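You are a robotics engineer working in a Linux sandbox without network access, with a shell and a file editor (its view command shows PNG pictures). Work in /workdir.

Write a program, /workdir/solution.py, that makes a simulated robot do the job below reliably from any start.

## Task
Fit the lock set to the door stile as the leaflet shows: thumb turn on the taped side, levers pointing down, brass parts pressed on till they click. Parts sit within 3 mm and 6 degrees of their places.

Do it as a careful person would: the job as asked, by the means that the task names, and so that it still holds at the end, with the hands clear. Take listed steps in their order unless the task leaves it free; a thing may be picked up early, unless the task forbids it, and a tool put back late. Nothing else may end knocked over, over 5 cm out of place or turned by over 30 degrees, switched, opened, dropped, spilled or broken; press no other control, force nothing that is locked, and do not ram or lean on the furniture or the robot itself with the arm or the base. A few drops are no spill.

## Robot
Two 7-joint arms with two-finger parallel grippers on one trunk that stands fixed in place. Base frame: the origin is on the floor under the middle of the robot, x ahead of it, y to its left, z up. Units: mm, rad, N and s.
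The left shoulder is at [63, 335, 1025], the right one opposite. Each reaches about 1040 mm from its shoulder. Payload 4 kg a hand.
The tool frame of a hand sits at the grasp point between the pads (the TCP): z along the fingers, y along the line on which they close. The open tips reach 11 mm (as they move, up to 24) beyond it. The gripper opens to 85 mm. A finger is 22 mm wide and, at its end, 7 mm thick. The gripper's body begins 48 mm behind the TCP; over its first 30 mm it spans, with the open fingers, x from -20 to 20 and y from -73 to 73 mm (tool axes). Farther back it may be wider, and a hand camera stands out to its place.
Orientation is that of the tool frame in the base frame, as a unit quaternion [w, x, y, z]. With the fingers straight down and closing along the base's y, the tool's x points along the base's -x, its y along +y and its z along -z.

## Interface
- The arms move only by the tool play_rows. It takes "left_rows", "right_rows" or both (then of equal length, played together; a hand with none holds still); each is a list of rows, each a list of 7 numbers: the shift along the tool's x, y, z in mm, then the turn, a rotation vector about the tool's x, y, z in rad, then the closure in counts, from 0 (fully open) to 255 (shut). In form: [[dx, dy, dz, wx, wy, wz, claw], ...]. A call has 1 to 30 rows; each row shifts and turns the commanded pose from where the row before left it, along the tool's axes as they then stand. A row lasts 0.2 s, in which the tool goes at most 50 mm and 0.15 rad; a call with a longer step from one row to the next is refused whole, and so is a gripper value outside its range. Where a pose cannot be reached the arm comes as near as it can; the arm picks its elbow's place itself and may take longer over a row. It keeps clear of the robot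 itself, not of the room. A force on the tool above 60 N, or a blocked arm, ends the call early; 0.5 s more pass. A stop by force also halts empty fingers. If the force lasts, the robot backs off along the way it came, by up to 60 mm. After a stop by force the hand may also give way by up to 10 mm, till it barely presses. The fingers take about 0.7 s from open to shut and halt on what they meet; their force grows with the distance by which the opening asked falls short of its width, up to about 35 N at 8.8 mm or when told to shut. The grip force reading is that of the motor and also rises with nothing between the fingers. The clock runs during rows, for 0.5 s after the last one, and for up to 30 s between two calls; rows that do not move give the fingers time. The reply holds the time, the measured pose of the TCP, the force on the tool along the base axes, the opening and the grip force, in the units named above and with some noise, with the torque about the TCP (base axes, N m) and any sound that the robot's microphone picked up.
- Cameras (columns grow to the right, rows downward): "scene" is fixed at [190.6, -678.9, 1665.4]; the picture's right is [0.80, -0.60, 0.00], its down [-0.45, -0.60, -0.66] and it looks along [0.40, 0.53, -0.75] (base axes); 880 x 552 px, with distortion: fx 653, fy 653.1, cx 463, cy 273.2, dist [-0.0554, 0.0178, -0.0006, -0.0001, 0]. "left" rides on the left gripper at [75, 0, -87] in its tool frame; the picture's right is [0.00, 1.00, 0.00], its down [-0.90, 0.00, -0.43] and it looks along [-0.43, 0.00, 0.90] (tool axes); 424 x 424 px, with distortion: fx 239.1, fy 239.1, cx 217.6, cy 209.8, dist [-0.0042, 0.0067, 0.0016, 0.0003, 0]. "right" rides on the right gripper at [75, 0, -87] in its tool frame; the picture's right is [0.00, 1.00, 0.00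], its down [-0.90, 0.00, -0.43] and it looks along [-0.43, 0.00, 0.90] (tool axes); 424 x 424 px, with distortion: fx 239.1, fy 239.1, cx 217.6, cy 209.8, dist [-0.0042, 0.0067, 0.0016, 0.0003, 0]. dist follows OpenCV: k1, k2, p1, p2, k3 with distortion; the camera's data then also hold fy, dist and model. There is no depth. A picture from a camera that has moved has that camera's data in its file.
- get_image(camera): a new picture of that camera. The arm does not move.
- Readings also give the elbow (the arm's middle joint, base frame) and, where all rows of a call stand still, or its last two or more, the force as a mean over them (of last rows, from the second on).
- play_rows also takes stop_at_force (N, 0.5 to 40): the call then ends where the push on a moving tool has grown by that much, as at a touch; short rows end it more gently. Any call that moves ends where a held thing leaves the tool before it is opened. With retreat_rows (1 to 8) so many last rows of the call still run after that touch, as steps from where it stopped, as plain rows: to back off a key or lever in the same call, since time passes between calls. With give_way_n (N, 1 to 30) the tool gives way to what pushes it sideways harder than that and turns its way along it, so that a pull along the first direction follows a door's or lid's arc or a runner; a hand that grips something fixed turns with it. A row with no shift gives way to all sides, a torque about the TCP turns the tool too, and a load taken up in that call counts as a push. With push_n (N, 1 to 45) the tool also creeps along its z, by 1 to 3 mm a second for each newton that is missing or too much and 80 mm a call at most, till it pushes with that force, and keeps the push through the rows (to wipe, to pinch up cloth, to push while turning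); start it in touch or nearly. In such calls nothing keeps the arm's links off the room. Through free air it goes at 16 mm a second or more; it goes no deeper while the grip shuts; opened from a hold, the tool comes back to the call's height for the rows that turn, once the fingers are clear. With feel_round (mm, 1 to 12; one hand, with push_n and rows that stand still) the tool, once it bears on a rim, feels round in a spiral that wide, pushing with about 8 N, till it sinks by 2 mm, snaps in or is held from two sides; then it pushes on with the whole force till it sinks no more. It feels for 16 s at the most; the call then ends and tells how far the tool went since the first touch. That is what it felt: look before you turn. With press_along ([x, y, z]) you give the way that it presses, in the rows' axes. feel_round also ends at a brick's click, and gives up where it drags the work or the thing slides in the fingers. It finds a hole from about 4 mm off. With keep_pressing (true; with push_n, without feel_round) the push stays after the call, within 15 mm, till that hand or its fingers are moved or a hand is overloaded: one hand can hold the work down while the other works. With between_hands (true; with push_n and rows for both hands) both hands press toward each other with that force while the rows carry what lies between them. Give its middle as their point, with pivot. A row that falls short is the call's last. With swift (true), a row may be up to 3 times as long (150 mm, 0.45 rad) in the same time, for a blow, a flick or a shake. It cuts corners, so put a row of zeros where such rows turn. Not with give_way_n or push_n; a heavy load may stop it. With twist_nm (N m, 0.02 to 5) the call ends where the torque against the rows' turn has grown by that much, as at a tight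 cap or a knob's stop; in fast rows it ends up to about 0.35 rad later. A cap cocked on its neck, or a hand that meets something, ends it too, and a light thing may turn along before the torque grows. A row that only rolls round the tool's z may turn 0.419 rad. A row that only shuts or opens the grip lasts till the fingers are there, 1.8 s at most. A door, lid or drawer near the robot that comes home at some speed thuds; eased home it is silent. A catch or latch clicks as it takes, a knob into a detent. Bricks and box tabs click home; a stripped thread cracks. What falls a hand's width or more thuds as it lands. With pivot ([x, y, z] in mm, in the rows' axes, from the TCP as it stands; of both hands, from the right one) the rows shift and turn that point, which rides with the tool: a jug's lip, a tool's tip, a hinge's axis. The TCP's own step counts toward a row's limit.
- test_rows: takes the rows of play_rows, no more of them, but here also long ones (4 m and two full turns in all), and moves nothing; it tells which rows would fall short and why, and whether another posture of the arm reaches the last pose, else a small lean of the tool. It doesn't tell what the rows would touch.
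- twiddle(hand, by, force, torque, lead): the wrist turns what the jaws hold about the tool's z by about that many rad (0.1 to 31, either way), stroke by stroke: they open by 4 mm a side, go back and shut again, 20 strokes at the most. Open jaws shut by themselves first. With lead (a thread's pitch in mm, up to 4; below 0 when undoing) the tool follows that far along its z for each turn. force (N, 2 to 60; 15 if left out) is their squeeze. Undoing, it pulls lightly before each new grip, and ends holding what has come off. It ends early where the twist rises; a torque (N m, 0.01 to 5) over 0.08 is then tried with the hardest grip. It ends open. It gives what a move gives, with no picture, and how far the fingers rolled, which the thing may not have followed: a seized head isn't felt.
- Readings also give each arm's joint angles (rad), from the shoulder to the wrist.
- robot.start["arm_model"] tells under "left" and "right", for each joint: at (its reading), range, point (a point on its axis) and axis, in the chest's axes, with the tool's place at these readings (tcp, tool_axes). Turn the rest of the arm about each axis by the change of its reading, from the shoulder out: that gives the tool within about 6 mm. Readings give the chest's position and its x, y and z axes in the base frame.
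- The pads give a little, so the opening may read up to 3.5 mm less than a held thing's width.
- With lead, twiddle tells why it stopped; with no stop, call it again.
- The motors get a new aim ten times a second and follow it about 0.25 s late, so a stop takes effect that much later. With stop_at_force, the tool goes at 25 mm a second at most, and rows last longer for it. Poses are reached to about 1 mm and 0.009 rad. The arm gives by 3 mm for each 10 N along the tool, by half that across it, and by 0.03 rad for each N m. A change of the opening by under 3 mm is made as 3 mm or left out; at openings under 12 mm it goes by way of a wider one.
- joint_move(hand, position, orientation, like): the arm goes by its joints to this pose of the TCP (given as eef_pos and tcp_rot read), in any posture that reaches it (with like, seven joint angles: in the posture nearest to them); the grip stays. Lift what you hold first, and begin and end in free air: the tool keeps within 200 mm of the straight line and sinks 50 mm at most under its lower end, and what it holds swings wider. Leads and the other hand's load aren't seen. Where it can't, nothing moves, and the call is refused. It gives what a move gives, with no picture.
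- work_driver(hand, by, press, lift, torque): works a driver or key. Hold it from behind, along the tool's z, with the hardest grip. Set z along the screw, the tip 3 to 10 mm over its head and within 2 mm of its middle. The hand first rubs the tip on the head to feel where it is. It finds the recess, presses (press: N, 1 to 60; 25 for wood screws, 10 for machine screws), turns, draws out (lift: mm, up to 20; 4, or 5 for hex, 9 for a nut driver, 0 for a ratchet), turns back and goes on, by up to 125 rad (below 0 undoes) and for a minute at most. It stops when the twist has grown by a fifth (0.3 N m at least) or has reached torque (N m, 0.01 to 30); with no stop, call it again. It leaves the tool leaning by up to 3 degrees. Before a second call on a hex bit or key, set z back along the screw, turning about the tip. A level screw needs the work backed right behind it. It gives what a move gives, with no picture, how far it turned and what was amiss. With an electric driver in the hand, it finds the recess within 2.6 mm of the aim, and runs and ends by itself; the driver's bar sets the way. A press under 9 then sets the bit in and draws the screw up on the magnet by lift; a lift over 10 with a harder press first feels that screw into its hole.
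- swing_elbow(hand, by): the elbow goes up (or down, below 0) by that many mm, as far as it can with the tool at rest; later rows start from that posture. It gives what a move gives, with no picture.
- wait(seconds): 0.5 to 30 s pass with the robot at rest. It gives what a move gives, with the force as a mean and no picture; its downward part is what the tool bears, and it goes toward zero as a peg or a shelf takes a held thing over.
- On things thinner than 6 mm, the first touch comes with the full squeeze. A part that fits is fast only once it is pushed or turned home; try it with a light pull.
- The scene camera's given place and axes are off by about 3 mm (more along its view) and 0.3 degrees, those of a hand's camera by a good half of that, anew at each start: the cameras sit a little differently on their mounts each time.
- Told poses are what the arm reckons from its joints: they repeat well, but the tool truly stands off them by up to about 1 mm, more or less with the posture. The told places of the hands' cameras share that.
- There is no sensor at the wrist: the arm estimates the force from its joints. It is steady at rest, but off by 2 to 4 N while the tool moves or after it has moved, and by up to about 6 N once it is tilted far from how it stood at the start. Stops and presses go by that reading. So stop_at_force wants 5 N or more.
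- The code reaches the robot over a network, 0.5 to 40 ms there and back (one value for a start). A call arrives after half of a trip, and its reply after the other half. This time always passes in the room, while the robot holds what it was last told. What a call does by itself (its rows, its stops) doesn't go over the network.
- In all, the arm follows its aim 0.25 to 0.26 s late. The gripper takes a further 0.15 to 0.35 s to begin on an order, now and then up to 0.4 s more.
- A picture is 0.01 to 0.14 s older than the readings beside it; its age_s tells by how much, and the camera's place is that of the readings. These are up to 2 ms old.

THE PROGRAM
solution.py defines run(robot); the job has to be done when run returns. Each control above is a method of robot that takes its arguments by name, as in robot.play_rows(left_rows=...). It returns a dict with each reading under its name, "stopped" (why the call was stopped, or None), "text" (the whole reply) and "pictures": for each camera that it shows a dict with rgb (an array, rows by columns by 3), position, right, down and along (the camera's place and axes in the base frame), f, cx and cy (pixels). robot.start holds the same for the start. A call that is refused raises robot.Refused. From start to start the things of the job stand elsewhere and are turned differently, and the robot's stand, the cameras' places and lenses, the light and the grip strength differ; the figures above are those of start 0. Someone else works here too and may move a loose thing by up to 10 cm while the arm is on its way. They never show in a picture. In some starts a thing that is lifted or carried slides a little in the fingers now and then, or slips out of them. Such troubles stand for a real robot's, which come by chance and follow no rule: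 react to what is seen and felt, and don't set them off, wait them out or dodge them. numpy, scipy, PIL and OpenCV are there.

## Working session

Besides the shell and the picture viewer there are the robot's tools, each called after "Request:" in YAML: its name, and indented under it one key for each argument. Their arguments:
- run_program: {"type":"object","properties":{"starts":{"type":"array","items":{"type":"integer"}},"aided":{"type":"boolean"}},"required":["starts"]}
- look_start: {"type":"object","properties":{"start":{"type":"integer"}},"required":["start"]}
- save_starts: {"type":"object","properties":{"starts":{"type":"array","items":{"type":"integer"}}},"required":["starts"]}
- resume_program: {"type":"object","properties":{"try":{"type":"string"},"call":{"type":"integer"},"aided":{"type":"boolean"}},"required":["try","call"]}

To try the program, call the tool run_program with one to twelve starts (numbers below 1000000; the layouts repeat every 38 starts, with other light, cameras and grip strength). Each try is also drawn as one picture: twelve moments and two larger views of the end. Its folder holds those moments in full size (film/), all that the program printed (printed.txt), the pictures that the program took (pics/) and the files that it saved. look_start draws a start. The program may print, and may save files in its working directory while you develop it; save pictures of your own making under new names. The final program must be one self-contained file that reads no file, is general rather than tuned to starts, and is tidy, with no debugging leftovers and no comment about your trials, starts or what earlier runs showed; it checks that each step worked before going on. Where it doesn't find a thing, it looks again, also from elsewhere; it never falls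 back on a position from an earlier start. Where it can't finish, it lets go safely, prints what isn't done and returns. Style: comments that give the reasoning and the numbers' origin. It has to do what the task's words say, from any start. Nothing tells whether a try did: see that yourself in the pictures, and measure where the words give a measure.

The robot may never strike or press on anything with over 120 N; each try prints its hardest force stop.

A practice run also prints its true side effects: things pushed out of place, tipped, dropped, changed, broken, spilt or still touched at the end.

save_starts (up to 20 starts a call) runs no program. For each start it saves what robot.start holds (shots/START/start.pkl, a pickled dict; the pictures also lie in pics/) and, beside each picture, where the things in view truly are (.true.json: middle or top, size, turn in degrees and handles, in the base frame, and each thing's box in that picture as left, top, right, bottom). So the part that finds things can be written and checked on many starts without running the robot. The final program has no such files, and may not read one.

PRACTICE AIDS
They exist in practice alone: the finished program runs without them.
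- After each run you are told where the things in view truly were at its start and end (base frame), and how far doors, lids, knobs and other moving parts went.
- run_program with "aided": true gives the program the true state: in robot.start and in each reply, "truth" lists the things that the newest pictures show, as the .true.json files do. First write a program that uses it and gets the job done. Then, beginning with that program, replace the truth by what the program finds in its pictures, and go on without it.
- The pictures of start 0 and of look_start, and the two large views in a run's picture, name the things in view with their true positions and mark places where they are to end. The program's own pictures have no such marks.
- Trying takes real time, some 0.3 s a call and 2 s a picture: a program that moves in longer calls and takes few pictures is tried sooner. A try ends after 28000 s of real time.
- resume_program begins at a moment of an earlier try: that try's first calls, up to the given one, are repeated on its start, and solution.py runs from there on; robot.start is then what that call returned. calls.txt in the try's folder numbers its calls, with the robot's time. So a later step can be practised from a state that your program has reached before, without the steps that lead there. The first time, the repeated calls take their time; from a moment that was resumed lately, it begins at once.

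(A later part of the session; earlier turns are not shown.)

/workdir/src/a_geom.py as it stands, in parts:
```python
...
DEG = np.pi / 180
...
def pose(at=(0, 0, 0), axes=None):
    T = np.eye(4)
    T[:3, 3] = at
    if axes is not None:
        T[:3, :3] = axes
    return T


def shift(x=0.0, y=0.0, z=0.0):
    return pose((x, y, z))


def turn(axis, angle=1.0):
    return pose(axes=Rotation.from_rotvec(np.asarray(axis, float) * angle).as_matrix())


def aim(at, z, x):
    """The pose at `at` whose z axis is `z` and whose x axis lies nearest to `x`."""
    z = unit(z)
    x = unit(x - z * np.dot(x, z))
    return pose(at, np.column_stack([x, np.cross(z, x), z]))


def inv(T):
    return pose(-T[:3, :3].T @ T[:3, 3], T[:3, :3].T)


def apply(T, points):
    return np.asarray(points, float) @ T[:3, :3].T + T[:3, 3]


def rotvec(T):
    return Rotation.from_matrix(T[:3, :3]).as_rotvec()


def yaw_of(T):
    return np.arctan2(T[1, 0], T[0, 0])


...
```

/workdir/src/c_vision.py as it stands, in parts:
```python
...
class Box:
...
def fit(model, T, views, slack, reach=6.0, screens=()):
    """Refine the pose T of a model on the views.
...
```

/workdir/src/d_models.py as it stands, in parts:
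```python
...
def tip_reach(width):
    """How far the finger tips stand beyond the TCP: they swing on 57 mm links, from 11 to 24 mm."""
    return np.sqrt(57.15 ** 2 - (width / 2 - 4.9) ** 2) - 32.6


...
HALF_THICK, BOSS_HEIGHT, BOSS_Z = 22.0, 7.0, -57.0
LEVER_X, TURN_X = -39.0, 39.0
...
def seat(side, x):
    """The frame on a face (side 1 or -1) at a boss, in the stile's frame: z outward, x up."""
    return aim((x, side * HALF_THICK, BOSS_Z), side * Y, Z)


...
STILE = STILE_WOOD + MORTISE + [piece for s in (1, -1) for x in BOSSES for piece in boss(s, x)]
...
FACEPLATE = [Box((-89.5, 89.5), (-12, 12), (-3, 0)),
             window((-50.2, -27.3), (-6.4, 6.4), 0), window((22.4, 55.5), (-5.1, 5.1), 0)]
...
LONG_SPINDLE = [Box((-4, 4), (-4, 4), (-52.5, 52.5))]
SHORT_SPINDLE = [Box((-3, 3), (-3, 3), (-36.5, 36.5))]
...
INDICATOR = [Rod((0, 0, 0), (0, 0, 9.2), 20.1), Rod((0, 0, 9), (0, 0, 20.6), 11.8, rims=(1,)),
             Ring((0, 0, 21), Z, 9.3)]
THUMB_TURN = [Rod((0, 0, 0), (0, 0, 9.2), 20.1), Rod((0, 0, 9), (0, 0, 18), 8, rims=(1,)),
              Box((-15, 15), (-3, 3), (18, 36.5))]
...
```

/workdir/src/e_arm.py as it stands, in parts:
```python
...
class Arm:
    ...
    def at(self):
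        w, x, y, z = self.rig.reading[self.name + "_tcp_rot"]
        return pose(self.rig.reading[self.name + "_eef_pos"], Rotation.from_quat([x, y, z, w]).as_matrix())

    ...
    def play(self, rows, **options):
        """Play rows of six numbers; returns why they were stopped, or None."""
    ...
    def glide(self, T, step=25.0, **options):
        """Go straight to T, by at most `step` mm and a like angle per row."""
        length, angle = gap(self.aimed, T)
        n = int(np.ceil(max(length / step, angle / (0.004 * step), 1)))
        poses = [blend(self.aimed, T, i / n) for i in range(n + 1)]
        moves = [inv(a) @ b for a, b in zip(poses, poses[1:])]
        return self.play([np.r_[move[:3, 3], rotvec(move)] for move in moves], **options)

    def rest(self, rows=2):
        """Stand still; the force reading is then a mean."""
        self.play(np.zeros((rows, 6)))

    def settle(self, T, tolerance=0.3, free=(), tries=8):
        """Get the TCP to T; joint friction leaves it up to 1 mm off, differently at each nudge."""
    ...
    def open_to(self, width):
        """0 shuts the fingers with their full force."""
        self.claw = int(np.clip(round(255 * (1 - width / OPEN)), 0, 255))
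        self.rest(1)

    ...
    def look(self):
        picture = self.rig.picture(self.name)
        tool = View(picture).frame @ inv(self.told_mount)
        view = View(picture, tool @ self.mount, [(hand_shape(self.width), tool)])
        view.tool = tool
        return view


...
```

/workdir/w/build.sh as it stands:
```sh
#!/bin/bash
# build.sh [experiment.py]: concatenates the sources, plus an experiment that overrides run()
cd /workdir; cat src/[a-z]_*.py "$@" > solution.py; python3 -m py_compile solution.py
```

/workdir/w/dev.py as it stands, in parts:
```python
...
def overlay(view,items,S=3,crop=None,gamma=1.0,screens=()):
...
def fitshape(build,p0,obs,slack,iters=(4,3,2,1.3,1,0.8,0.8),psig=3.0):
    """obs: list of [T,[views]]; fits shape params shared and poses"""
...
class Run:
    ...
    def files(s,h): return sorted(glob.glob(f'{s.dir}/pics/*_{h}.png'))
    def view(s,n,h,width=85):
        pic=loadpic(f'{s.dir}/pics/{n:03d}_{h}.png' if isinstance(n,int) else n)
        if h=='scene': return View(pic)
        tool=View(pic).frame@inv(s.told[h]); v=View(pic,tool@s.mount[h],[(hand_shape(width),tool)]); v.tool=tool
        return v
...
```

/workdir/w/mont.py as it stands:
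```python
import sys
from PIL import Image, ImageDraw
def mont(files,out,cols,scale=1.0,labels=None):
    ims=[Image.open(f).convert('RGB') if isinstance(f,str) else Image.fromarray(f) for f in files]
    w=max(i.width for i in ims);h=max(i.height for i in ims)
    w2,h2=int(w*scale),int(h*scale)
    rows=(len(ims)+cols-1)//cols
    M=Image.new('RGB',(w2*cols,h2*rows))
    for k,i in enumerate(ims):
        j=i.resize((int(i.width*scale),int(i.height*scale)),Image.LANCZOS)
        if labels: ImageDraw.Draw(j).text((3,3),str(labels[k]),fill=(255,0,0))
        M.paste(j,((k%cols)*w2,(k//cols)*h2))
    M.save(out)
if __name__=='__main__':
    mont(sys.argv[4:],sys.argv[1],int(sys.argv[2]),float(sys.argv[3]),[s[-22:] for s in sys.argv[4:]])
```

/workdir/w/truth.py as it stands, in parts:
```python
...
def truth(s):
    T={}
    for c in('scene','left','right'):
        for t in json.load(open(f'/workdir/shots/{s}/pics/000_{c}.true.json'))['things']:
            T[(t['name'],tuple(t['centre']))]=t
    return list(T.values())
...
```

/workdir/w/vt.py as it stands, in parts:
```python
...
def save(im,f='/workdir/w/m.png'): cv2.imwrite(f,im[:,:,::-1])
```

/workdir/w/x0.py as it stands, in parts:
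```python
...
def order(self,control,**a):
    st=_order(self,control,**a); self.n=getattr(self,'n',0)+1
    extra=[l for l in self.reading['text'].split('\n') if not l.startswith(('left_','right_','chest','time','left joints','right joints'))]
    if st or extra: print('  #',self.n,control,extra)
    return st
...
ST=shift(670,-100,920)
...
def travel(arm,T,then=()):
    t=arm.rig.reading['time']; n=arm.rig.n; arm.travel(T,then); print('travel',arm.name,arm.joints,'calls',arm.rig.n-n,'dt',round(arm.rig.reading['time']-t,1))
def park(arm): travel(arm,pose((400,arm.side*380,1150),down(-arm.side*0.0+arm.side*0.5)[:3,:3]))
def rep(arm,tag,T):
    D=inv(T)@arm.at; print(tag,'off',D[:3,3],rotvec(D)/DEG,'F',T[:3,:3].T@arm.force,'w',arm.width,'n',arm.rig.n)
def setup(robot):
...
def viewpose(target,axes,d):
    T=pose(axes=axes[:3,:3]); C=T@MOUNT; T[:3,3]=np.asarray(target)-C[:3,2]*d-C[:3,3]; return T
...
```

View /workdir/start0/pics/000_scene.png

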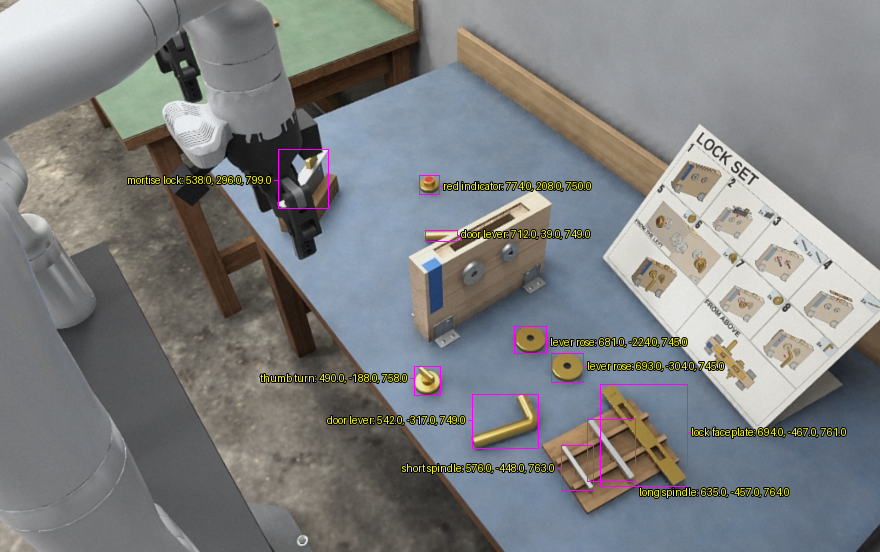

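```bash
cd /workdir; cat w/dev.py w/truth.py w/stiles.py; python3 -c "
import sys; sys.path.insert(0,'w')
from truth import truth
t=truth(0)
for k,v in (t.items() if hasattr(t,'items') else enumerate(t)): print(k,v)
"; ls runs/010_start0 runs/010_start0/pics; tail -5 runs/010_start0/calls.txt
```

```text
import sys,glob,json,pickle,os
sys.path.insert(0,'/workdir/w')
for _f in sorted(glob.glob('/workdir/src/[a-y]_*.py')): exec(compile(open(_f).read(),_f,'exec'))
from mont import mont
from vt import loadpic,save,grid
def qpose(p,q): return pose(p,Rotation.from_quat([q[1],q[2],q[3],q[0]]).as_matrix())
def overlay(view,items,S=3,crop=None,gamma=1.0,screens=()):
    im=cv2.resize(np.clip(view.rgb,0,255),None,fx=S,fy=S,interpolation=cv2.INTER_CUBIC)
    im=(255*(np.clip(im,0,255)/255)**gamma).astype(np.uint8); allp=[]
    for model,T in items:
        tr=Trace(view,model,T,3,screens)
        if not tr.count: continue
        m,w,_=tr.match(T,0.8); allp.append(tr.pixels)
        for u,ww in zip(tr.pixels,w):
            cv2.circle(im,tuple(np.round(((u+.5)*S-.5)*16).astype(int)),14,(0,255,0) if ww>0.4 else (255,0,0),-1,cv2.LINE_AA,4)
    if crop is not None and allp:
        p=np.vstack(allp); lo=np.maximum(p.min(0)-crop,0)*S; hi=(p.max(0)+crop)*S
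        im=im[int(lo[1]):int(hi[1]),int(lo[0]):int(hi[0])]
    return np.ascontiguousarray(im)
def fitshape(build,p0,obs,slack,iters=(4,3,2,1.3,1,0.8,0.8),psig=3.0):
    """obs: list of [T,[views]]; fits shape params shared and poses"""
    p=np.array(p0,float); starts=[o[0].copy() for o in obs]
    st=1/np.maximum(np.multiply(slack,[1,1,1,DEG,DEG,DEG]),1e-6)**2
    for w in iters:
      for rep in range(2):
        n=len(p); H=np.eye(n)/psig**2; g=(np.array(p0)-p)/psig**2; blocks=[]
        for o,s0 in zip(obs,starts):
            T=o[0]; off=inv(s0)@T
            A=np.diag(st); b=-st*np.r_[off[:3,3],rotvec(off)]; C=np.zeros((6,n))
            for v in o[1]:
                tr=Trace(v,build(p),T,np.ceil(2*w+1))
                if not tr.count: continue
                miss,wt,sl=tr.match(T,w); sl=sl@T[:3,:3]; J=np.hstack([sl,np.cross(tr.local,sl)]); wt=wt/(1.5*w)**2
                eye=apply(inv(T),v.eye); step=3.0*np.linalg.norm(eye)/v.focal[0]
                P0=np.vstack([e[0] for s in build(p) if s.drawn for e in s.edges(eye,step)])
                from scipy.spatial import cKDTree
                idx=cKDTree(P0).query(tr.local)[1]; Jp=np.zeros((tr.count,n))
                for k in range(n):
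                    for eps in (1e-4,-1e-4):
                        q=p.copy(); q[k]+=eps
                        P1=np.vstack([e[0] for s in build(q) if s.drawn for e in s.edges(eye,step)])
                        if len(P1)==len(P0): Jp[:,k]=(((P1-P0)[idx]/eps)*sl).sum(1); break
                A+=J.T@(wt[:,None]*J); b+=J.T@(wt*miss); C+=J.T@(wt[:,None]*Jp); H+=Jp.T@(wt[:,None]*Jp); g+=Jp.T@(wt*miss)
            Ai=np.linalg.inv(A); H-=C.T@Ai@C; g-=C.T@Ai@b; blocks.append((Ai,b,C))
        dp=np.linalg.solve(H,g); p+=dp
        for o,(Ai,b,C) in zip(obs,blocks):
            s=Ai@(b-C@dp); o[0]=o[0]@shift(*s[:3])@turn(s[3:])
    return p,np.sqrt(np.diag(np.linalg.inv(H)))
np.set_printoptions(precision=2,suppress=True,linewidth=160)
def calib(pic):
    v=View(pic,MOUNT); T=scan(OPEN_HAND,np.eye(4),[v],spread(4,4,6,0.5)); T,sc=fit(OPEN_HAND,T,[v],[1.5,1.5,2,.15,.15,.15],reach=2.5)
    return inv(T)@MOUNT,sc
class Run:
    def __init__(s,name):
        s.dir=glob.glob(f'/workdir/runs/{name}*')[0]; s.fix={}; s.mount={}; s.told={}
        st=int(s.dir.split('start')[-1])
        f=f'/workdir/shots/{st}/start.pkl'
        d=pickle.load(open(f,'rb'))
        for h in('left','right'):
            s.told[h]=inv(qpose(d[h+'_eef_pos'],d[h+'_tcp_rot']))@View(d['pictures'][h]).frame
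            s.mount[h],sc=calib(d['pictures'][h])
    def files(s,h): return sorted(glob.glob(f'{s.dir}/pics/*_{h}.png'))
    def view(s,n,h,width=85):
        pic=loadpic(f'{s.dir}/pics/{n:03d}_{h}.png' if isinstance(n,int) else n)
        if h=='scene': return View(pic)
        tool=View(pic).frame@inv(s.told[h]); v=View(pic,tool@s.mount[h],[(hand_shape(width),tool)]); v.tool=tool
        return v
def ortho(v,T,xr,yr,res):
    xs=np.arange(xr[0],xr[1],res); ys=np.arange(yr[0],yr[1],res)
    P=apply(T,np.stack([*np.meshgrid(xs,ys),np.zeros((len(ys),len(xs)))],-1))
    uv=v.project(P).astype(np.float32)
    return grid(np.clip(cv2.remap(v.rgb,uv[...,0],uv[...,1],cv2.INTER_CUBIC),0,255).astype(np.uint8),xr,yr,res)
import json,glob,pickle
def truth(s):
    T={}
    for c in('scene','left','right'):
        for t in json.load(open(f'/workdir/shots/{s}/pics/000_{c}.true.json'))['things']:
            T[(t['name'],tuple(t['centre']))]=t
    return list(T.values())
if __name__=='__main__':
    ab={'mortise lock':'LK','long spindle':'LS','short spindle':'SS','lock faceplate':'FP','lever rose':'RO','red indicator':'IN','thumb turn':'TT','door lever':'LV'}
    for s in range(38):
        T=truth(s)
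        T.sort(key=lambda t:(list(ab).index(t['name']) if t['name'] in ab else 99,t['centre'][1]))
        print(s,' '.join(f"{ab.get(t['name'],t['name'])}({t['centre'][0]:.0f},{t['centre'][1]:.0f}"+(f",{t['yaw']:.0f})" if t['name'] not in('lever rose','red indicator') else ')') for t in T if t['name'] not in('short spindle',)), set(t['foot_top_z'][0] for t in T if t['name']=='lever rose'), set(t['tilt'] for t in T))
from dev import *
L,W,H,rl,rw,rd=130,22,180,90.6,12.5,6
ST=[Box((-L,L),(-W,W),(-H,-rd),drawn=False),window((-L,L),(-W,W),0),window((-rl,rl),(-rw,rw),0),window((-62.4,62.4),(-7.8,7.8),-rd),window((-124,-98),(-22,-4),0)]
for s in(-1,1): ST+=[Box((-L,L),(s*W,s*rw),(-rd-1,0),drawn=False),Box((s*L,s*rl),(-W,W),(-rd-1,0),drawn=False)]+[Path((e*L,s*W,0),(e*L,s*W,-H)) for e in(-1,1)]
out={}
for s in range(38):
    d=pickle.load(open(f'/workdir/shots/{s}/start.pkl','rb')); V=[View(d['pictures']['scene'])]
    for h in('left','right'):
        tool=qpose(d[h+'_eef_pos'],d[h+'_tcp_rot']); m,_=calib(d['pictures'][h]); V.append(View(d['pictures'][h],tool@m,[(hand_shape(85),tool)]))
    xs=np.arange(200,1100,2.); ys=np.arange(-500,500,2.); P=np.stack([*np.meshgrid(xs,ys),np.full((len(ys),len(xs)),920.)],-1)
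    c=[]
    for v in V:
        im=v.colours(v.project(P)); ok=v.sees(P); g=np.log(im[...,0]+20)
        def box(a,w,h): return cv2.blur(a,(w,h))
        rim=np.minimum(np.roll(box(g,100,3),8,0),np.roll(box(g,100,3),-8,0)); sc=np.clip(rim-box(g,50,4),0,1)*(box(ok.astype(np.float32),100,20)>0.5)*(box((im[...,0]-im[...,2])/(im[...,0]+20),100,20)>0.03)
        for k in range(2):
            i,j=np.unravel_index(sc.argmax(),sc.shape); sc[max(i-15,0):i+15,max(j-40,0):j+40]=0
            T=scan(ST,shift(xs[j],ys[i],920),[v],spread(24,6,0,2,[turn(Z,a*DEG) for a in(-3,-1.5,0,1.5,3)])); T,q=fit(ST,T,V,[3,3,.5,.1,.1,3],reach=4); c.append((q,T))
    q,T=max(c,key=lambda a:a[0]); out[s]=T; print(s,T[:3,3],round(yaw_of(T)/DEG,1),round(q,2),end=' | ' if s%2==0 else '\n')
pickle.dump(out,open('/workdir/w/stiles.pkl','wb'))
0 {'name': 'mortise lock', 'centre': [538.0, 296.0, 799.0], 'size': [24.0, 180.0, 102.0], 'yaw': -54.0, 'tilt': 0, 'foot_top_z': [748.0, 850.0], 'box': [397, 202, 437, 266]}
1 {'name': 'long spindle', 'centre': [635.0, -457.0, 764.0], 'size': [108.0, 8.0, 8.0], 'yaw': -99.0, 'tilt': 0, 'foot_top_z': [760.0, 768.0], 'box': [69, 255, 107, 264]}
2 {'name': 'short spindle', 'centre': [576.0, -448.0, 763.0], 'size': [76.0, 6.0, 6.0], 'yaw': -99.0, 'tilt': 0, 'foot_top_z': [760.0, 766.0], 'box': [74, 236, 107, 244]}
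3 {'name': 'lock faceplate', 'centre': [694.0, -467.0, 761.0], 'size': [24.0, 180.0, 3.0], 'yaw': -9.0, 'tilt': 0, 'foot_top_z': [760.0, 763.0], 'box': [58, 270, 88, 281]}
4 {'name': 'lever rose', 'centre': [681.0, -224.0, 745.0], 'size': [50.0, 50.0, 10.0], 'yaw': -168.0, 'tilt': 0, 'foot_top_z': [740.0, 750.0], 'box': [179, 261, 199, 279]}
5 {'name': 'lever rose', 'centre': [693.0, -304.0, 745.0], 'size': [50.0, 50.0, 10.0], 'yaw': -77.0, 'tilt': 0, 'foot_top_z': [740.0, 750.0], 'box': [149, 265, 169, 282]}
6 {'name': 'red indicator', 'centre': [774.0, 208.0, 750.0], 'size': [40.0, 40.0, 21.0], 'yaw': -22.0, 'tilt': 0, 'foot_top_z': [740.0, 761.0]}
7 {'name': 'thumb turn', 'centre': [490.0, -188.0, 758.0], 'size': [40.0, 40.0, 37.0], 'yaw': 99.0, 'tilt': 0, 'foot_top_z': [740.0, 777.0], 'box': [190, 194, 209, 212]}
8 {'name': 'door lever', 'centre': [712.0, 39.0, 749.0], 'size': [110.0, 19.0, 58.0], 'yaw': 145.0, 'tilt': 90, 'foot_top_z': [740.0, 759.0], 'box': [266, 272, 300, 296]}
9 {'name': 'door lever', 'centre': [542.0, -317.0, 749.0], 'size': [110.0, 19.0, 58.0], 'yaw': 162.0, 'tilt': 90, 'foot_top_z': [740.0, 759.0], 'box': [131, 200, 156, 246]}
runs/010_start0:
calls.txt
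film
film.png
pics
printed.txt
solution.py

runs/010_start0/pics:
000_left.json
000_left.png
000_right.json
000_right.png
000_scene.json
000_scene.png
005_left.json
005_left.png
009_left.json
009_left.png
022_left.json
022_left.png
027_left.json
027_left.png
031_right.json
031_right.png
043_left.json
043_left.png
044_right.json
044_right.png
048_right.json
048_right.png
054_left.json
054_left.png
43 65.8 s play_rows
44 66.8 s play_rows
45 66.8 s get_image
46 72.6 s joint_move
47 78.2 s joint_move
```

```bash
cd /workdir; python3 w/truth.py | cut -c1-200; python3 -c "
import pickle; d=pickle.load(open('w/stilexy.pkl','rb')); print(d)"
cat > w/e2.py <<'EOF'
def run(robot):
    rig=setup(robot); L,R=rig.left,rig.right
    lean=30*DEG
    ax=aim((0,0,0),(0,np.sin(lean),-np.cos(lean)),Y)
    travel(R,viewpose(apply(ST,(0,-22,-40)),aim((0,0,0),(0,1,-0.6),Z),220)); R.rest(); v=R.look()
    S,sc=fit(STILE,ST,[v],(2,2,2,.1,.1,1),reach=5); print('stile',S[:3,3],rotvec(S)/DEG,sc)
    travel(R,viewpose(apply(ST,(0,-120,-40)),ax,220)); R.rest(); v=R.look()
    S2,sc=fit(STILE,ST,[v],(2,2,2,.1,.1,1),reach=5); print('stile',S2[:3,3],rotvec(S2)/DEG,sc)
    for model,half,at,x,off in((LONG_SPINDLE,54,(635,-457,764),LEVER_X,(0,0,0)),(SHORT_SPINDLE,38,(576,-448,763),TURN_X,(1.5,0,1.5))):
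        # spindle frame: z toward the stile, x up
        P=aim(at,turn(Z,81*DEG)[:3,0],Z)
        G=aim((0,0,-half+9),(-np.cos(lean),0,np.sin(lean)),Z)@shift(z=7-tip_reach(8))
        travel(R,viewpose(at,P@G,170)); R.rest(); v=R.look()
        P,sc=fit(model,P,[v],(.3,2,2,2,.1,.1),reach=5); print('spindle',P[:3,3],P[:3,2],sc)
        R.open_to(28); R.glide(shift(z=40)@P@G); R.settle(P@G); R.open_to(0); R.rest(); rep(R,'gripped',P@G); H=inv(R.at)@P
        R.glide(shift(z=100)@P@G,step=12); R.rest(); v=R.look()
        T,sc=fit(model,v.tool@H,[v],(1,.3,2,.5,3,.5),reach=5); D=inv(v.tool@H)@T; print('inhand',D[:3,3],rotvec(D)/DEG,sc)
        goal=shift(*off)@S@aim((x,0,BOSS_Z),Y,Z)
        pre=goal@shift(z=-29-half-5)
        travel(R,pre@shift(z=-40)@inv(H),[goal@inv(H)]); R.settle(pre@inv(H)); R.rest(3); rep(R,'pre',pre@inv(H)); R.look()
        end=goal@shift(z=-14)
        st=R.glide(end@inv(H),step=5,stop_at_force=6); R.rest(3); D=inv(goal)@R.at@H; print('in',D[:3,3],R.force,st)
        if st:
            R.play(np.zeros((3,6)),push_n=8,feel_round=4,press_along=H[:3,2].tolist()); D=inv(goal)@R.at@H; print('felt',D[:3,3],R.force,rig.reading['time'])
            st=R.glide(R.at@H@shift(z=-14-D[2,3])@inv(H),step=5,stop_at_force=10); R.rest(3); D=inv(goal)@R.at@H; print('in',D[:3,3],R.force,st)
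        R.open_to(24); R.glide(shift(y=-40)@R.aimed); R.open_to(0)
        push=goal@shift(z=-half)@pose(axes=G[:3,:3])@shift(x=-10,z=1-tip_reach(0))
        R.settle(shift(y=-22)@push); st=R.glide(push,step=4,stop_at_force=10); R.rest(3); rep(R,'pushed',push)
        R.glide(shift(y=-60,z=60)@R.aimed); R.open_to(85); R.rest(); v=R.look()
        T,sc=fit(model,goal,[v],(.5,.5,4,.5,.5,.5),reach=8,screens=[(STILE,S)]); D=inv(goal)@T; print('placed',D[:3,3],rotvec(D)/DEG,sc, rig.n)
    park(R); print('STEP',rig.n)
EOF
w/build.sh w/x0.py w/e2.py
```

```text
0 LK(538,296,-54) LS(635,-457,-99) FP(694,-467,-9) RO(693,-304) RO(681,-224) IN(774,208) TT(490,-188,99) LV(542,-317,162) LV(712,39,145) {740.0} {0, 90}
1 LK(760,331,-72) LS(690,-265,-94) FP(749,-269,-4) RO(641,-59) RO(769,165) IN(495,409) TT(545,-201,6) LV(534,-115,-173) LV(651,198,-143) {740.0} {0, 90}
2 LK(733,217,-101) LS(504,-424,-112) FP(559,-446,-22) RO(640,-174) RO(586,210) IN(474,366) TT(420,-286,-97) LV(526,-187,-147) LV(586,44,150) {740.0} {0, 90}
3 LK(607,121,-53) LS(553,-702,-53) FP(601,-666,37) RO(570,-443) RO(367,-375) IN(531,-228) TT(347,-645,-118) LV(374,-511,149) LV(513,-137,170) lock holder(607,121,-53) {740.0} {0, 90}
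4 LK(504,247,-79) LS(559,-449,-57) FP(610,-416,33) RO(618,-146) RO(615,421) IN(637,44) TT(412,-336,-20) LV(484,-160,171) LV(494,118,-155) lock holder(504,247,-79) {740.0} {0, 90}
5 LK(694,383,-57) LS(647,-396,-109) FP(703,-415,-19) RO(441,56) RO(595,84) IN(473,189) TT(806,-55,-34) LV(630,-229,148) LV(664,214,-147) {740.0} {0, 90}
6 LK(690,222,-87) LS(598,-458,-75) FP(655,-442,15) RO(798,-1) RO(899,77) IN(480,-60) TT(553,-199,-45) LV(681,-195,-167) LV(602,121,154) {740.0} {0, 90}
7 LK(694,394,-120) LS(591,-377,-109) FP(648,-396,-19) RO(654,120) RO(704,252) IN(501,136) TT(446,-377,83) LV(608,-184,160) LV(589,243,-171) {740.0} {0, 90}
8 LK(676,389,-93) LS(709,-290,-107) FP(767,-308,-17) RO(471,-97) RO(468,302) IN(566,311) TT(547,-228,13) LV(587,-53,-158) LV(530,216,166) {740.0} {0, 90}
9 LK(600,284,-91) LS(472,-418,-90) FP(532,-419,0) RO(330,-435) RO(655,16) IN(548,122) TT(559,-186,-123) LV(385,-185,147) LV(389,120,-151) {740.0} {0, 90}
10 LK(528,301,-93) LS(569,-318,-89) FP(629,-316,1) RO(639,90) RO(557,98) IN(405,204) TT(395,-316,-112) LV(457,-136,168) LV(408,116,-169) lock holder(528,301,-93) {740.0} {0, 90}
11 LK(597,402,-90) LS(494,-334,-108) FP(551,-352,-18) RO(395,-134) RO(632,165) IN(759,272) TT(356,94,106) LV(519,-79,174) LV(602,287,-145) {740.0} {0, 90}
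12 LK(737,359,-105) LS(552,-403,-109) FP(609,-422,-19) RO(420,-176) RO(467,202) IN(629,248) TT(437,-78,144) LV(614,-99,-166) LV(596,143,171) {740.0} {0, 90}
13 LK(647,294,-112) LS(601,-495,-116) FP(654,-521,-26) RO(596,-256) RO(499,-54) IN(532,119) TT(563,-366,-167) LV(707,-280,-169) LV(698,86,152) {740.0} {0, 90}
14 LK(678,357,-60) LS(548,-460,-82) FP(607,-451,8) RO(476,-158) RO(656,180) IN(487,305) TT(429,-272,110) LV(620,-163,-171) LV(586,39,-144) {740.0} {0, 90}
15 LK(561,516,-92) LS(576,-239,-74) FP(634,-222,16) RO(387,230) RO(620,240) IN(601,378) TT(615,-19,77) LV(512,-71,165) LV(492,284,176) lock holder(561,516,-92) {740.0} {0, 90}
16 LK(648,383,-63) LS(564,-348,-102) FP(623,-360,-12) RO(383,-19) RO(481,413) IN(708,188) TT(410,122,1) LV(493,-142,161) LV(516,155,145) {740.0} {0, 90}
17 LK(653,258,-105) LS(441,-503,-55) FP(490,-469,35) RO(645,-337) RO(717,11) IN(591,90) TT(548,-259,-125) LV(393,-320,169) LV(365,54,148) lock holder(653,258,-105) {740.0} {0, 90}
18 LK(684,236,-94) LS(549,-441,-110) FP(606,-461,-20) RO(630,-16) RO(381,27) IN(528,42) TT(576,-198,-107) LV(597,-302,175) LV(512,151,171) parts rest(554,-443,-110) {740.0} {0, 90}
19 LK(454,435,-63) LS(390,-321,-81) FP(450,-312,9) RO(550,111) RO(413,188) IN(359,37) TT(440,-152,169) LV(567,-81,178) LV(532,192,-177) lock holder(454,435,-63) {740.0} {0, 90}
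20 LK(516,281,-68) LS(539,-383,-90) FP(599,-383,0) RO(616,-148) RO(603,33) IN(691,46) TT(495,-505,144) LV(479,-221,-145) LV(437,100,150) lock holder(516,281,-68) {740.0} {0, 90}
21 LK(491,349,-61) LS(563,-410,-125) FP(612,-445,-35) RO(513,-152) RO(387,-55) IN(610,9) TT(384,-161,-22) LV(508,-254,-179) LV(412,85,-172) lock holder(491,349,-61) {740.0} {0, 90}
22 LK(654,283,-108) LS(549,-403,-96) FP(609,-410,-6) RO(814,-188) RO(695,-151) IN(664,41) TT(492,-44,153) LV(522,-203,-148) LV(516,148,173) {740.0} {0, 90}
23 LK(682,206,-111) LS(575,-468,-85) FP(635,-463,5) RO(391,-155) RO(571,-9) IN(466,337) TT(625,-201,43) LV(448,-334,-173) LV(418,117,-162) {740.0} {0, 90}
24 LK(737,208,-129) LS(649,-436,-79) FP(708,-424,11) RO(760,-214) RO(583,71) IN(560,324) TT(472,-446,81) LV(491,-270,179) LV(576,207,163) {740.0} {0, 90}
25 LK(556,271,-109) LS(483,-435,-74) FP(541,-418,16) RO(604,-198) RO(362,257) IN(651,129) TT(510,-135,-104) LV(378,-241,159) LV(477,71,-175) lock holder(556,271,-109) {740.0} {0, 90}
26 LK(513,274,-70) LS(529,-392,-121) FP(581,-423,-31) RO(651,-223) RO(446,-69) IN(403,59) TT(660,-140,132) LV(470,-219,-177) LV(557,69,157) {740.0} {0, 90}
27 LK(554,425,-88) LS(605,-405,-95) FP(665,-410,-5) RO(393,-262) RO(351,154) IN(411,259) TT(547,-152,-20) LV(578,-255,-179) LV(459,150,-168) {740.0} {0, 90}
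28 LK(501,251,-83) LS(492,-480,-108) FP(549,-499,-18) RO(681,-244) RO(490,121) IN(453,-73) TT(453,-285,160) LV(564,-254,-169) LV(644,7,145) lock holder(501,251,-83) {740.0} {0, 90}
29 LK(669,472,-120) LS(495,-341,-76) FP(553,-326,14) RO(598,-50) RO(693,155) IN(610,325) TT(526,-31,-115) LV(418,-98,148) LV(481,192,-158) {740.0} {0, 90}
30 LK(589,365,-128) LS(429,-418,-100) FP(488,-429,-10) RO(382,-120) RO(601,187) IN(451,118) TT(538,-102,-10) LV(572,-177,173) LV(612,77,-172) lock holder(589,365,-128) {740.0} {0, 90}
31 LK(542,406,-82) LS(554,-298,-70) FP(610,-277,20) RO(601,-51) RO(450,260) IN(766,315) TT(401,19,-27) LV(533,-136,178) LV(610,221,-148) {740.0} {0, 90}
32 LK(683,410,-69) LS(614,-368,-111) FP(670,-389,-21) RO(796,188) RO(459,324) IN(572,155) TT(758,-90,-12) LV(610,-85,157) LV(583,255,-179) lock holder(683,410,-69) {740.0} {0, 90}
33 LK(678,201,-68) LS(528,-430,-99) FP(588,-439,-9) RO(630,-272) RO(523,276) IN(631,-11) TT(430,-132,80) LV(527,-257,174) LV(505,136,177) lock holder(678,201,-68) {740.0} {0, 90}
34 LK(640,434,-79) LS(609,-389,-99) FP(668,-399,-9) RO(401,-118) RO(701,249) IN(647,117) TT(385,-200,57) LV(540,-161,-178) LV(520,261,148) {740.0} {0, 90}
35 LK(482,303,-117) LS(669,-465,-110) FP(725,-485,-20) RO(508,-417) RO(820,-7) IN(583,3) TT(597,-177,-153) LV(573,-298,-170) LV(589,139,154) lock holder(482,303,-117) {740.0} {0, 90}
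36 LK(592,442,-79) LS(665,-258,-58) FP(716,-227,32) RO(433,103) RO(598,179) IN(818,299) TT(437,-28,167) LV(546,-57,-149) LV(467,304,-165) {740.0} {0, 90}
37 LK(715,244,-74) LS(632,-486,-124) FP(682,-520,-34) RO(470,-337) RO(566,-197) IN(538,256) TT(425,-522,-31) LV(641,-305,145) LV(500,126,165) {740.0} {0, 90}
{0: array([ 670., -100.]), 1: array([670.,  50.]), 2: array([620., -50.]), 3: array([ 520., -300.]), 4: array([620., -50.]), 5: array([620.,   0.]), 6: array([ 670., -100.]), 7: array([620.,   0.]), 8: array([670.,  50.]), 9: array([ 520., -100.]), 10: array([570.,   0.]), 11: array([570.,  50.]), 12: array([620.,   0.]), 13: array([ 670., -100.]), 14: array([570., -50.]), 15: array([570., 100.]), 16: array([570.,  50.]), 17: array([ 520., -100.]), 18: array([ 570., -100.]), 19: array([520.,  50.]), 20: array([570., -50.]), 21: array([570., -50.]), 22: array([670., -50.]), 23: array([ 570., -100.]), 24: array([620., -50.]), 25: array([520., -50.]), 26: array([620., -50.]), 27: array([570.,   0.]), 28: array([ 620., -100.]), 29: array([570.,  50.]), 30: array([570., -50.]), 31: array([570., 100.]), 32: array([620.,  50.]), 33: array([ 620., -100.]), 34: array([570.,   0.]), 35: array([ 620., -100.]), 36: array([620., 100.]), 37: array([ 620., -100.])}
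```

Request:
resume_program:
  try: "010_start0"
  call: 47

```text
start 0: the program ran to its end; ended at 195 s after 102 calls; force stops 0; side effects: none; picture: runs/011_start0/film.png
truly, at the start (base frame, mm): mortise lock middle [538.0, 296.0, 799.0], turned -54.0 degrees; long spindle middle [635.0, -457.0, 764.0], turned -99.0 degrees; short spindle middle [576.0, -448.0, 763.0], turned -99.0 degrees; lock faceplate middle [694.0, -467.0, 761.0], turned -9.0 degrees; lever rose middle [681.0, -224.0, 745.0], turned -168.0 degrees; lever rose middle [693.0, -304.0, 745.0], turned -77.0 degrees; red indicator middle [774.0, 208.0, 750.0], turned -22.0 degrees; thumb turn middle [490.0, -188.0, 758.0], turned 99.0 degrees; door lever middle [712.0, 39.0, 749.0], turned 145.0 degrees; door lever middle [542.0, -317.0, 749.0], turned 162.0 degrees
truly, at the end (base frame, mm): mortise lock middle [670.0, -99.0, 887.0], turned -90.0 degrees; long spindle middle [631.0, -98.0, 863.0], turned -90.0 degrees; short spindle middle [709.0, -98.0, 863.0], turned -90.0 degrees; lock faceplate middle [692.0, -464.0, 761.0], turned -12.0 degrees; lever rose middle [681.0, -224.0, 745.0], turned -168.0 degrees; lever rose middle [693.0, -304.0, 745.0], turned -77.0 degrees; red indicator middle [774.0, 208.0, 750.0], turned -22.0 degrees; thumb turn middle [490.0, -188.0, 758.0], turned 99.0 degrees; door lever middle [712.0, 39.0, 749.0], turned 145.0 degrees; door lever middle [542.0, -317.0, 749.0], turned 162.0 degrees; lock holder middle [538.0, 297.0, 760.0], turned -54.0 degrees
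travel right [-0.63  1.24 -1.15  1.06  0.01  1.21  1.57] calls 1 dt 1.7
stile [ 671.25 -100.06  919.72] [ 0.02 -0.   -0.08] 0.6025326971709173
travel right [-0.44  0.95 -0.84  0.92  0.13  1.41  1.43] calls 1 dt 1.6
stile [ 671.01 -100.13  919.52] [-0.03 -0.04 -0.02] 0.6193478688830216
travel right [-0.83  1.15 -0.76  1.06  0.18  1.23  1.75] calls 1 dt 1.8
spindle [ 636.06 -457.59  764.09] [ 0.16  0.99 -0.  ] 0.7850454714669587
gripped off [-0.64  0.36 -0.27] [ 0.49 -0.12 -0.08] F [ 2.19 -1.29  2.07] w 7.9 n 22
inhand [0.63 0.16 0.57] [ 0.11 -1.77 -0.44] 0.6615512982151683
travel right [-0.56  1.   -0.83  1.24  0.16  1.11  1.52] calls 1 dt 2.3
pre off [0.52 0.39 0.39] [0.02 0.26 0.14] F [ 1.49 -0.89  0.63] w 7.9 n 36
in [  0.17  -0.45 -12.6 ] [-0.8  2.9  1. ] None
pushed off [-0.16 -0.25 -0.08] [ 0.08 -0.1   0.11] F [ 3.45 -0.3   0.03] w 0.0 n 51
placed [ 0.05 -0.02  1.25] [-0.09 -0.01 -0.07] 0.8184052359086905 55
travel right [-0.95  1.07 -0.82  1.33  0.21  1.08  1.72] calls 1 dt 1.9
spindle [ 576.38 -448.22  763.08] [0.16 0.99 0.  ] 0.8476856374493011
gripped off [-2.12  0.93 -2.07] [-0.45  0.13  0.14] F [  5.29  -0.28 -19.58] w 6.0 n 71
inhand [0.33 0.84 1.11] [-0.31  1.06  0.11] 0.3365222462326147
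travel right [-0.38  1.13 -0.79  0.87  0.18  1.28  1.49] calls 1 dt 2.5
pre off [-0.14 -0.33 -0.07] [ 0.26 -0.07 -0.27] F [ 3.04 -1.22  1.52] w 6.0 n 85
  # 87 play_rows ["stopped in row 3 (right hand): the force on the tool changed by as much as was asked; the commanded pose now lies on the row's line, as far along as the tool got"]
in [  0.04  -0.62 -66.79] [-1.4  1.3  0.4] stopped in row 3 (right hand): the force on the tool changed by as much as was asked; the commanded pose now lies on the row's line, as far along as the tool got
  # 89 play_rows ['the right tool went since the first touch: [-3.3, 51.4, -0.7]', 'stopped in row 3 (right hand): it sank and bears again, or is held from two sides; the commanded pose is now the measured one']
felt [ -0.2   -3.51 -14.93] [-1.1  1.3  0. ] 178.0
in [ -0.15  -3.45 -14.95] [-1.1  0.3  0.4] None
pushed off [ 0.51 -0.07 -0.03] [-0.06 -0.12 -0.01] F [2.34 0.5  1.35] w 0.0 n 97
placed [ 0.02 -0.76  0.72] [-0.45 -0.01 -0.01] 0.6044498248104967 101
travel right [-1.17  0.26 -1.33  1.43  0.25  1.65  2.5 ] calls 1 dt 4.0
STEP 102
```

```bash
cd /workdir; ls runs/011_start0/pics | grep png; cat > w/t.py <<'EOF'
from dev import *
r=Run('011'); f=r.files('right')
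from PIL import Image
ims=[np.array(Image.open(x).convert('RGB')) for x in f]
print([os.path.basename(x) for x in f])
sel=[ims[i] for i in (1,2,3,4,5,6,7,8) if i<len(ims)]
Image.fromarray(np.vstack([np.hstack(sel[:4]),np.hstack(sel[4:8])])).resize((1400,700)).save('/workdir/w/m.png')
EOF
cd w; python3 t.py
```

```text
062_right.png
066_right.png
069_right.png
088_right.png
102_right.png
123_right.png
126_right.png
144_right.png
157_right.png
175_right.png
['062_right.png', '066_right.png', '069_right.png', '088_right.png', '102_right.png', '123_right.png', '126_right.png', '144_right.png', '157_right.png', '175_right.png']
```

View /workdir/w/m.png

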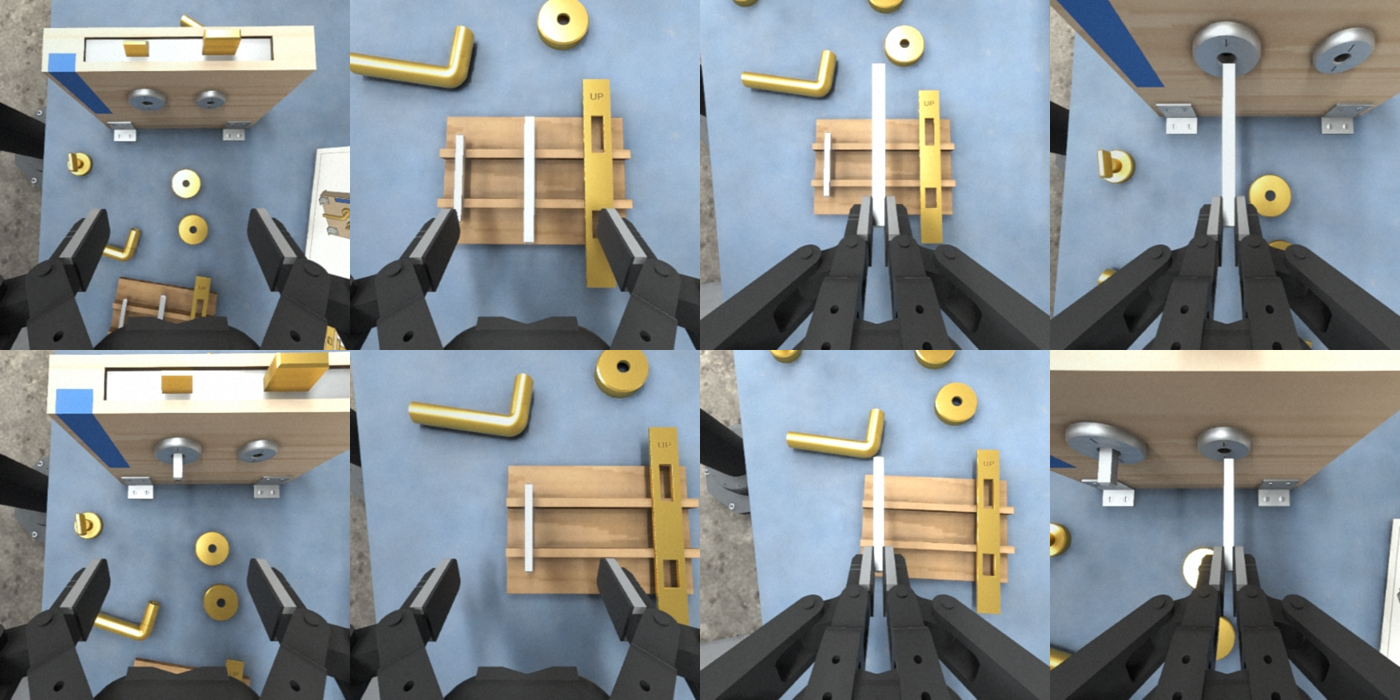

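```bash
cd /workdir/w; cat > t.py <<'EOF'
from dev import *
r=Run('011'); V=[r.view(66,'right'),r.view(69,'right',8),r.view(123,'right'),r.view(62,'right')]
def build(p):
    a,b,h,l,y0,y1=p
    return [Box((-a,a),(-b,b),(0,h))]+[Box((-l,l),(s*y0,s*y1),(h,20)) for s in(1,-1)]
T=shift(635,-457,740)@turn(Z,-9*DEG)
obs=[[T,V]]
p,s=fitshape(build,[80,60,6,85,18,26],obs,(3,3,.1,.1,.1,2),iters=(5,4,3,2,1.3,1,.8,.8),psig=4); print(p,s,obs[0][0][:3,3],yaw_of(obs[0][0])/DEG)
save(np.hstack([cv2.resize(overlay(v,[(build(p),obs[0][0])],S=3,crop=12),(600,480)) for v in V[:2]]),'m.png')
EOF
python3 t.py; grep -n "def save" -A5 vt.py
```

```text
[78.84 59.66  7.98 79.03 18.22 25.61] [0.22 0.16 0.39 0.43 0.08 0.11] [ 635.14 -457.78  740.01] -9.149136654979008
45:def save(im,f='/workdir/w/m.png'): cv2.imwrite(f,im[:,:,::-1])
```

View /workdir/w/m.png

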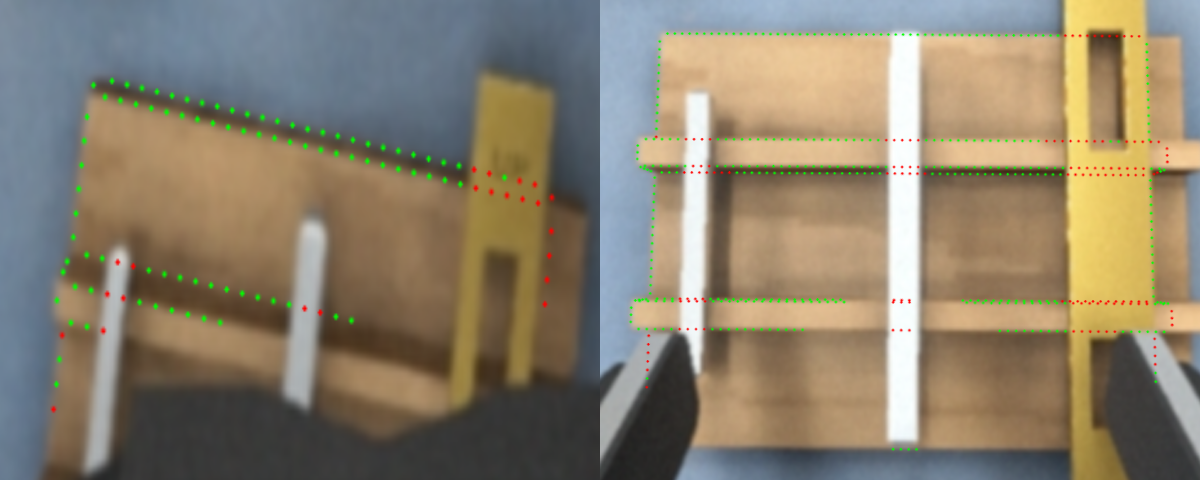

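```bash
cd /workdir; cat >> w/x0.py <<'EOF'
def inhand(arm,model,H,slack=(2,1,2,3,3,3)):
    arm.rest(); v=arm.look(); T,sc=fit(model,v.tool@H,[v],slack,reach=5); D=inv(v.tool@H)@T; print('inhand',D[:3,3],rotvec(D)/DEG,round(sc,2)); return inv(v.tool)@T,v
def state(arm,goal,H,tag):
    D=inv(goal)@arm.at@H; print(tag,D[:3,3],rotvec(D)/DEG,'F',goal[:3,:3].T@arm.force,'w',arm.width,'n',arm.rig.n); return D
EOF
cat > w/e3.py <<'EOF'
def run(robot):
    rig=setup(robot); L,R=rig.left,rig.right
    lean=15*DEG
    P=shift(692,-464,763)@turn(Z,78*DEG)
    G=aim((0,0,-5),(np.sin(lean),0,-np.cos(lean)),X)@shift(x=11,z=-tip_reach(24)); G[0,3]-=6
    travel(R,viewpose(P[:3,3],P@G,200)); R.rest(); v=R.look()
    P,sc=fit(FACEPLATE,P,[v],(2,2,.3,.1,.1,2),reach=5); print('plate',P[:3,3],yaw_of(P)/DEG,sc)
    R.open_to(44); R.glide(shift(z=40)@P@G); R.settle(P@G); R.open_to(0); R.rest(); rep(R,'gripped',P@G); H=inv(R.at)@P
    R.glide(shift(z=100)@P@G,step=12); H,v=inhand(R,FACEPLATE,H,(1,1,1,2,2,.5))
    travel(R,shift(z=70)@ST@inv(H),[ST@inv(H)]); H,v=inhand(R,FACEPLATE,H,(1,1,1,2,2,.5))
    S,sc=fit(STILE,ST,[v],(2,2,1,.1,.1,.5),reach=5,screens=[(FACEPLATE,v.tool@H)]); print('stile',S[:3,3],rotvec(S)/DEG,sc)
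    R.settle(shift(z=24)@S@inv(H)); R.rest(); R.look(); state(R,S,H,'pre')
    st=R.glide(shift(z=5.5)@S@inv(H),step=4,stop_at_force=6); R.rest(3); state(R,S,H,'down')
    R.open_to(40); R.glide(shift(z=50)@R.aimed); R.open_to(85); R.rest(); v=R.look()
    T,sc=fit(FACEPLATE,S,[v],(1,1,3,2,2,.5),reach=5,screens=[(STILE,S)]); D=inv(S)@T; print('placed',D[:3,3],rotvec(D)/DEG,sc)
    R.open_to(0)
    push=S@aim((-9,0,0),(np.sin(lean),0,-np.cos(lean)),X)@shift(x=11,z=-tip_reach(0))
    R.glide(shift(z=10)@push); R.rest(3); rep(R,'above',push)
    for f in(6,10,15,20,30):
        R.glide(shift(z=-12)@push,step=3,stop_at_force=f); R.rest(3); rep(R,'press',push); R.glide(shift(z=6)@push)
    R.glide(shift(z=60)@push); R.open_to(85); R.look(); park(R); print('STEP',rig.n)
    for arm,model,P,top,width in((L,INDICATOR,shift(774,208,740)@turn(Z,0),9.2,24),(R,THUMB_TURN,shift(490,-188,740)@turn(Z,99*DEG),18,6)):
        lean=(15 if arm is L else 0)*DEG; side=arm.side
        G=aim((0,0,top+1+11*np.sin(lean)),(np.sin(lean),0,-np.cos(lean)),X)@shift(z=-tip_reach(width))
        travel(arm,viewpose(apply(P,(0,0,15)),P@G,170)); arm.rest(); v=arm.look()
        P,sc=fit(model,P,[v],(2,2,.5,.1,.1,3 if arm is R else .01),reach=5); print('part',P[:3,3],yaw_of(P)/DEG,sc)
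        arm.open_to(width+24); arm.glide(shift(z=40)@P@G); arm.settle(P@G); arm.open_to(0); arm.rest(); rep(arm,'gripped',P@G); H=inv(arm.at)@P
        arm.glide(shift(z=120)@P@G,step=12); H,v=inhand(arm,model,H,(1,1,1,2,2,.01))
        roll=turn(Z,np.pi if lean else 0)
        goal=ST@seat(side,TURN_X)@roll
        travel(arm,goal@shift(z=90)@inv(H),[goal@inv(H)]); H,v=inhand(arm,model,H,(1,1,1,2,2,.01))
        S,sc=fit(STILE,ST,[v],(2,2,2,.1,.1,.5),reach=5,screens=[(model,v.tool@H)]); print('stile',S[:3,3],rotvec(S)/DEG,sc)
        goal=S@seat(side,TURN_X)@roll
        arm.settle(goal@shift(z=24)@inv(H)); arm.rest(3); arm.look(); state(arm,goal,H,'pre')
        st=arm.glide(goal@shift(z=-8)@inv(H),step=3,stop_at_force=6); arm.rest(3); D=state(arm,goal,H,'touch')
        for f in(6,6,10,10):
            st=arm.glide(goal@shift(z=-16)@inv(H),step=3,stop_at_force=f); arm.rest(3); D=state(arm,goal,H,'press')
        arm.glide(goal@shift(z=3)@inv(H),step=3); arm.rest(3); D=state(arm,goal,H,'pull')
        arm.glide(goal@inv(H),step=3)
        arm.open_to(width+24); arm.glide(goal@shift(z=80)@inv(H)); arm.open_to(85); arm.rest(); v=arm.look()
        T,sc=fit(model,goal,[v],(1,1,3,2,2,3),reach=5); D=inv(goal)@T; print('placed',D[:3,3],rotvec(D)/DEG,sc)
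        park(arm); print('STEP',rig.n)
EOF
sed -i "s/if st or extra: print('  #',self.n,control,extra)/extra=[l.split(';')[0].replace('the force on the tool changed by as much as was asked','force') for l in extra]\n    if st or extra: print('  #',self.n,control,extra)/" w/x0.py
w/build.sh w/x0.py w/e3.py
```

```text
(no output)
```

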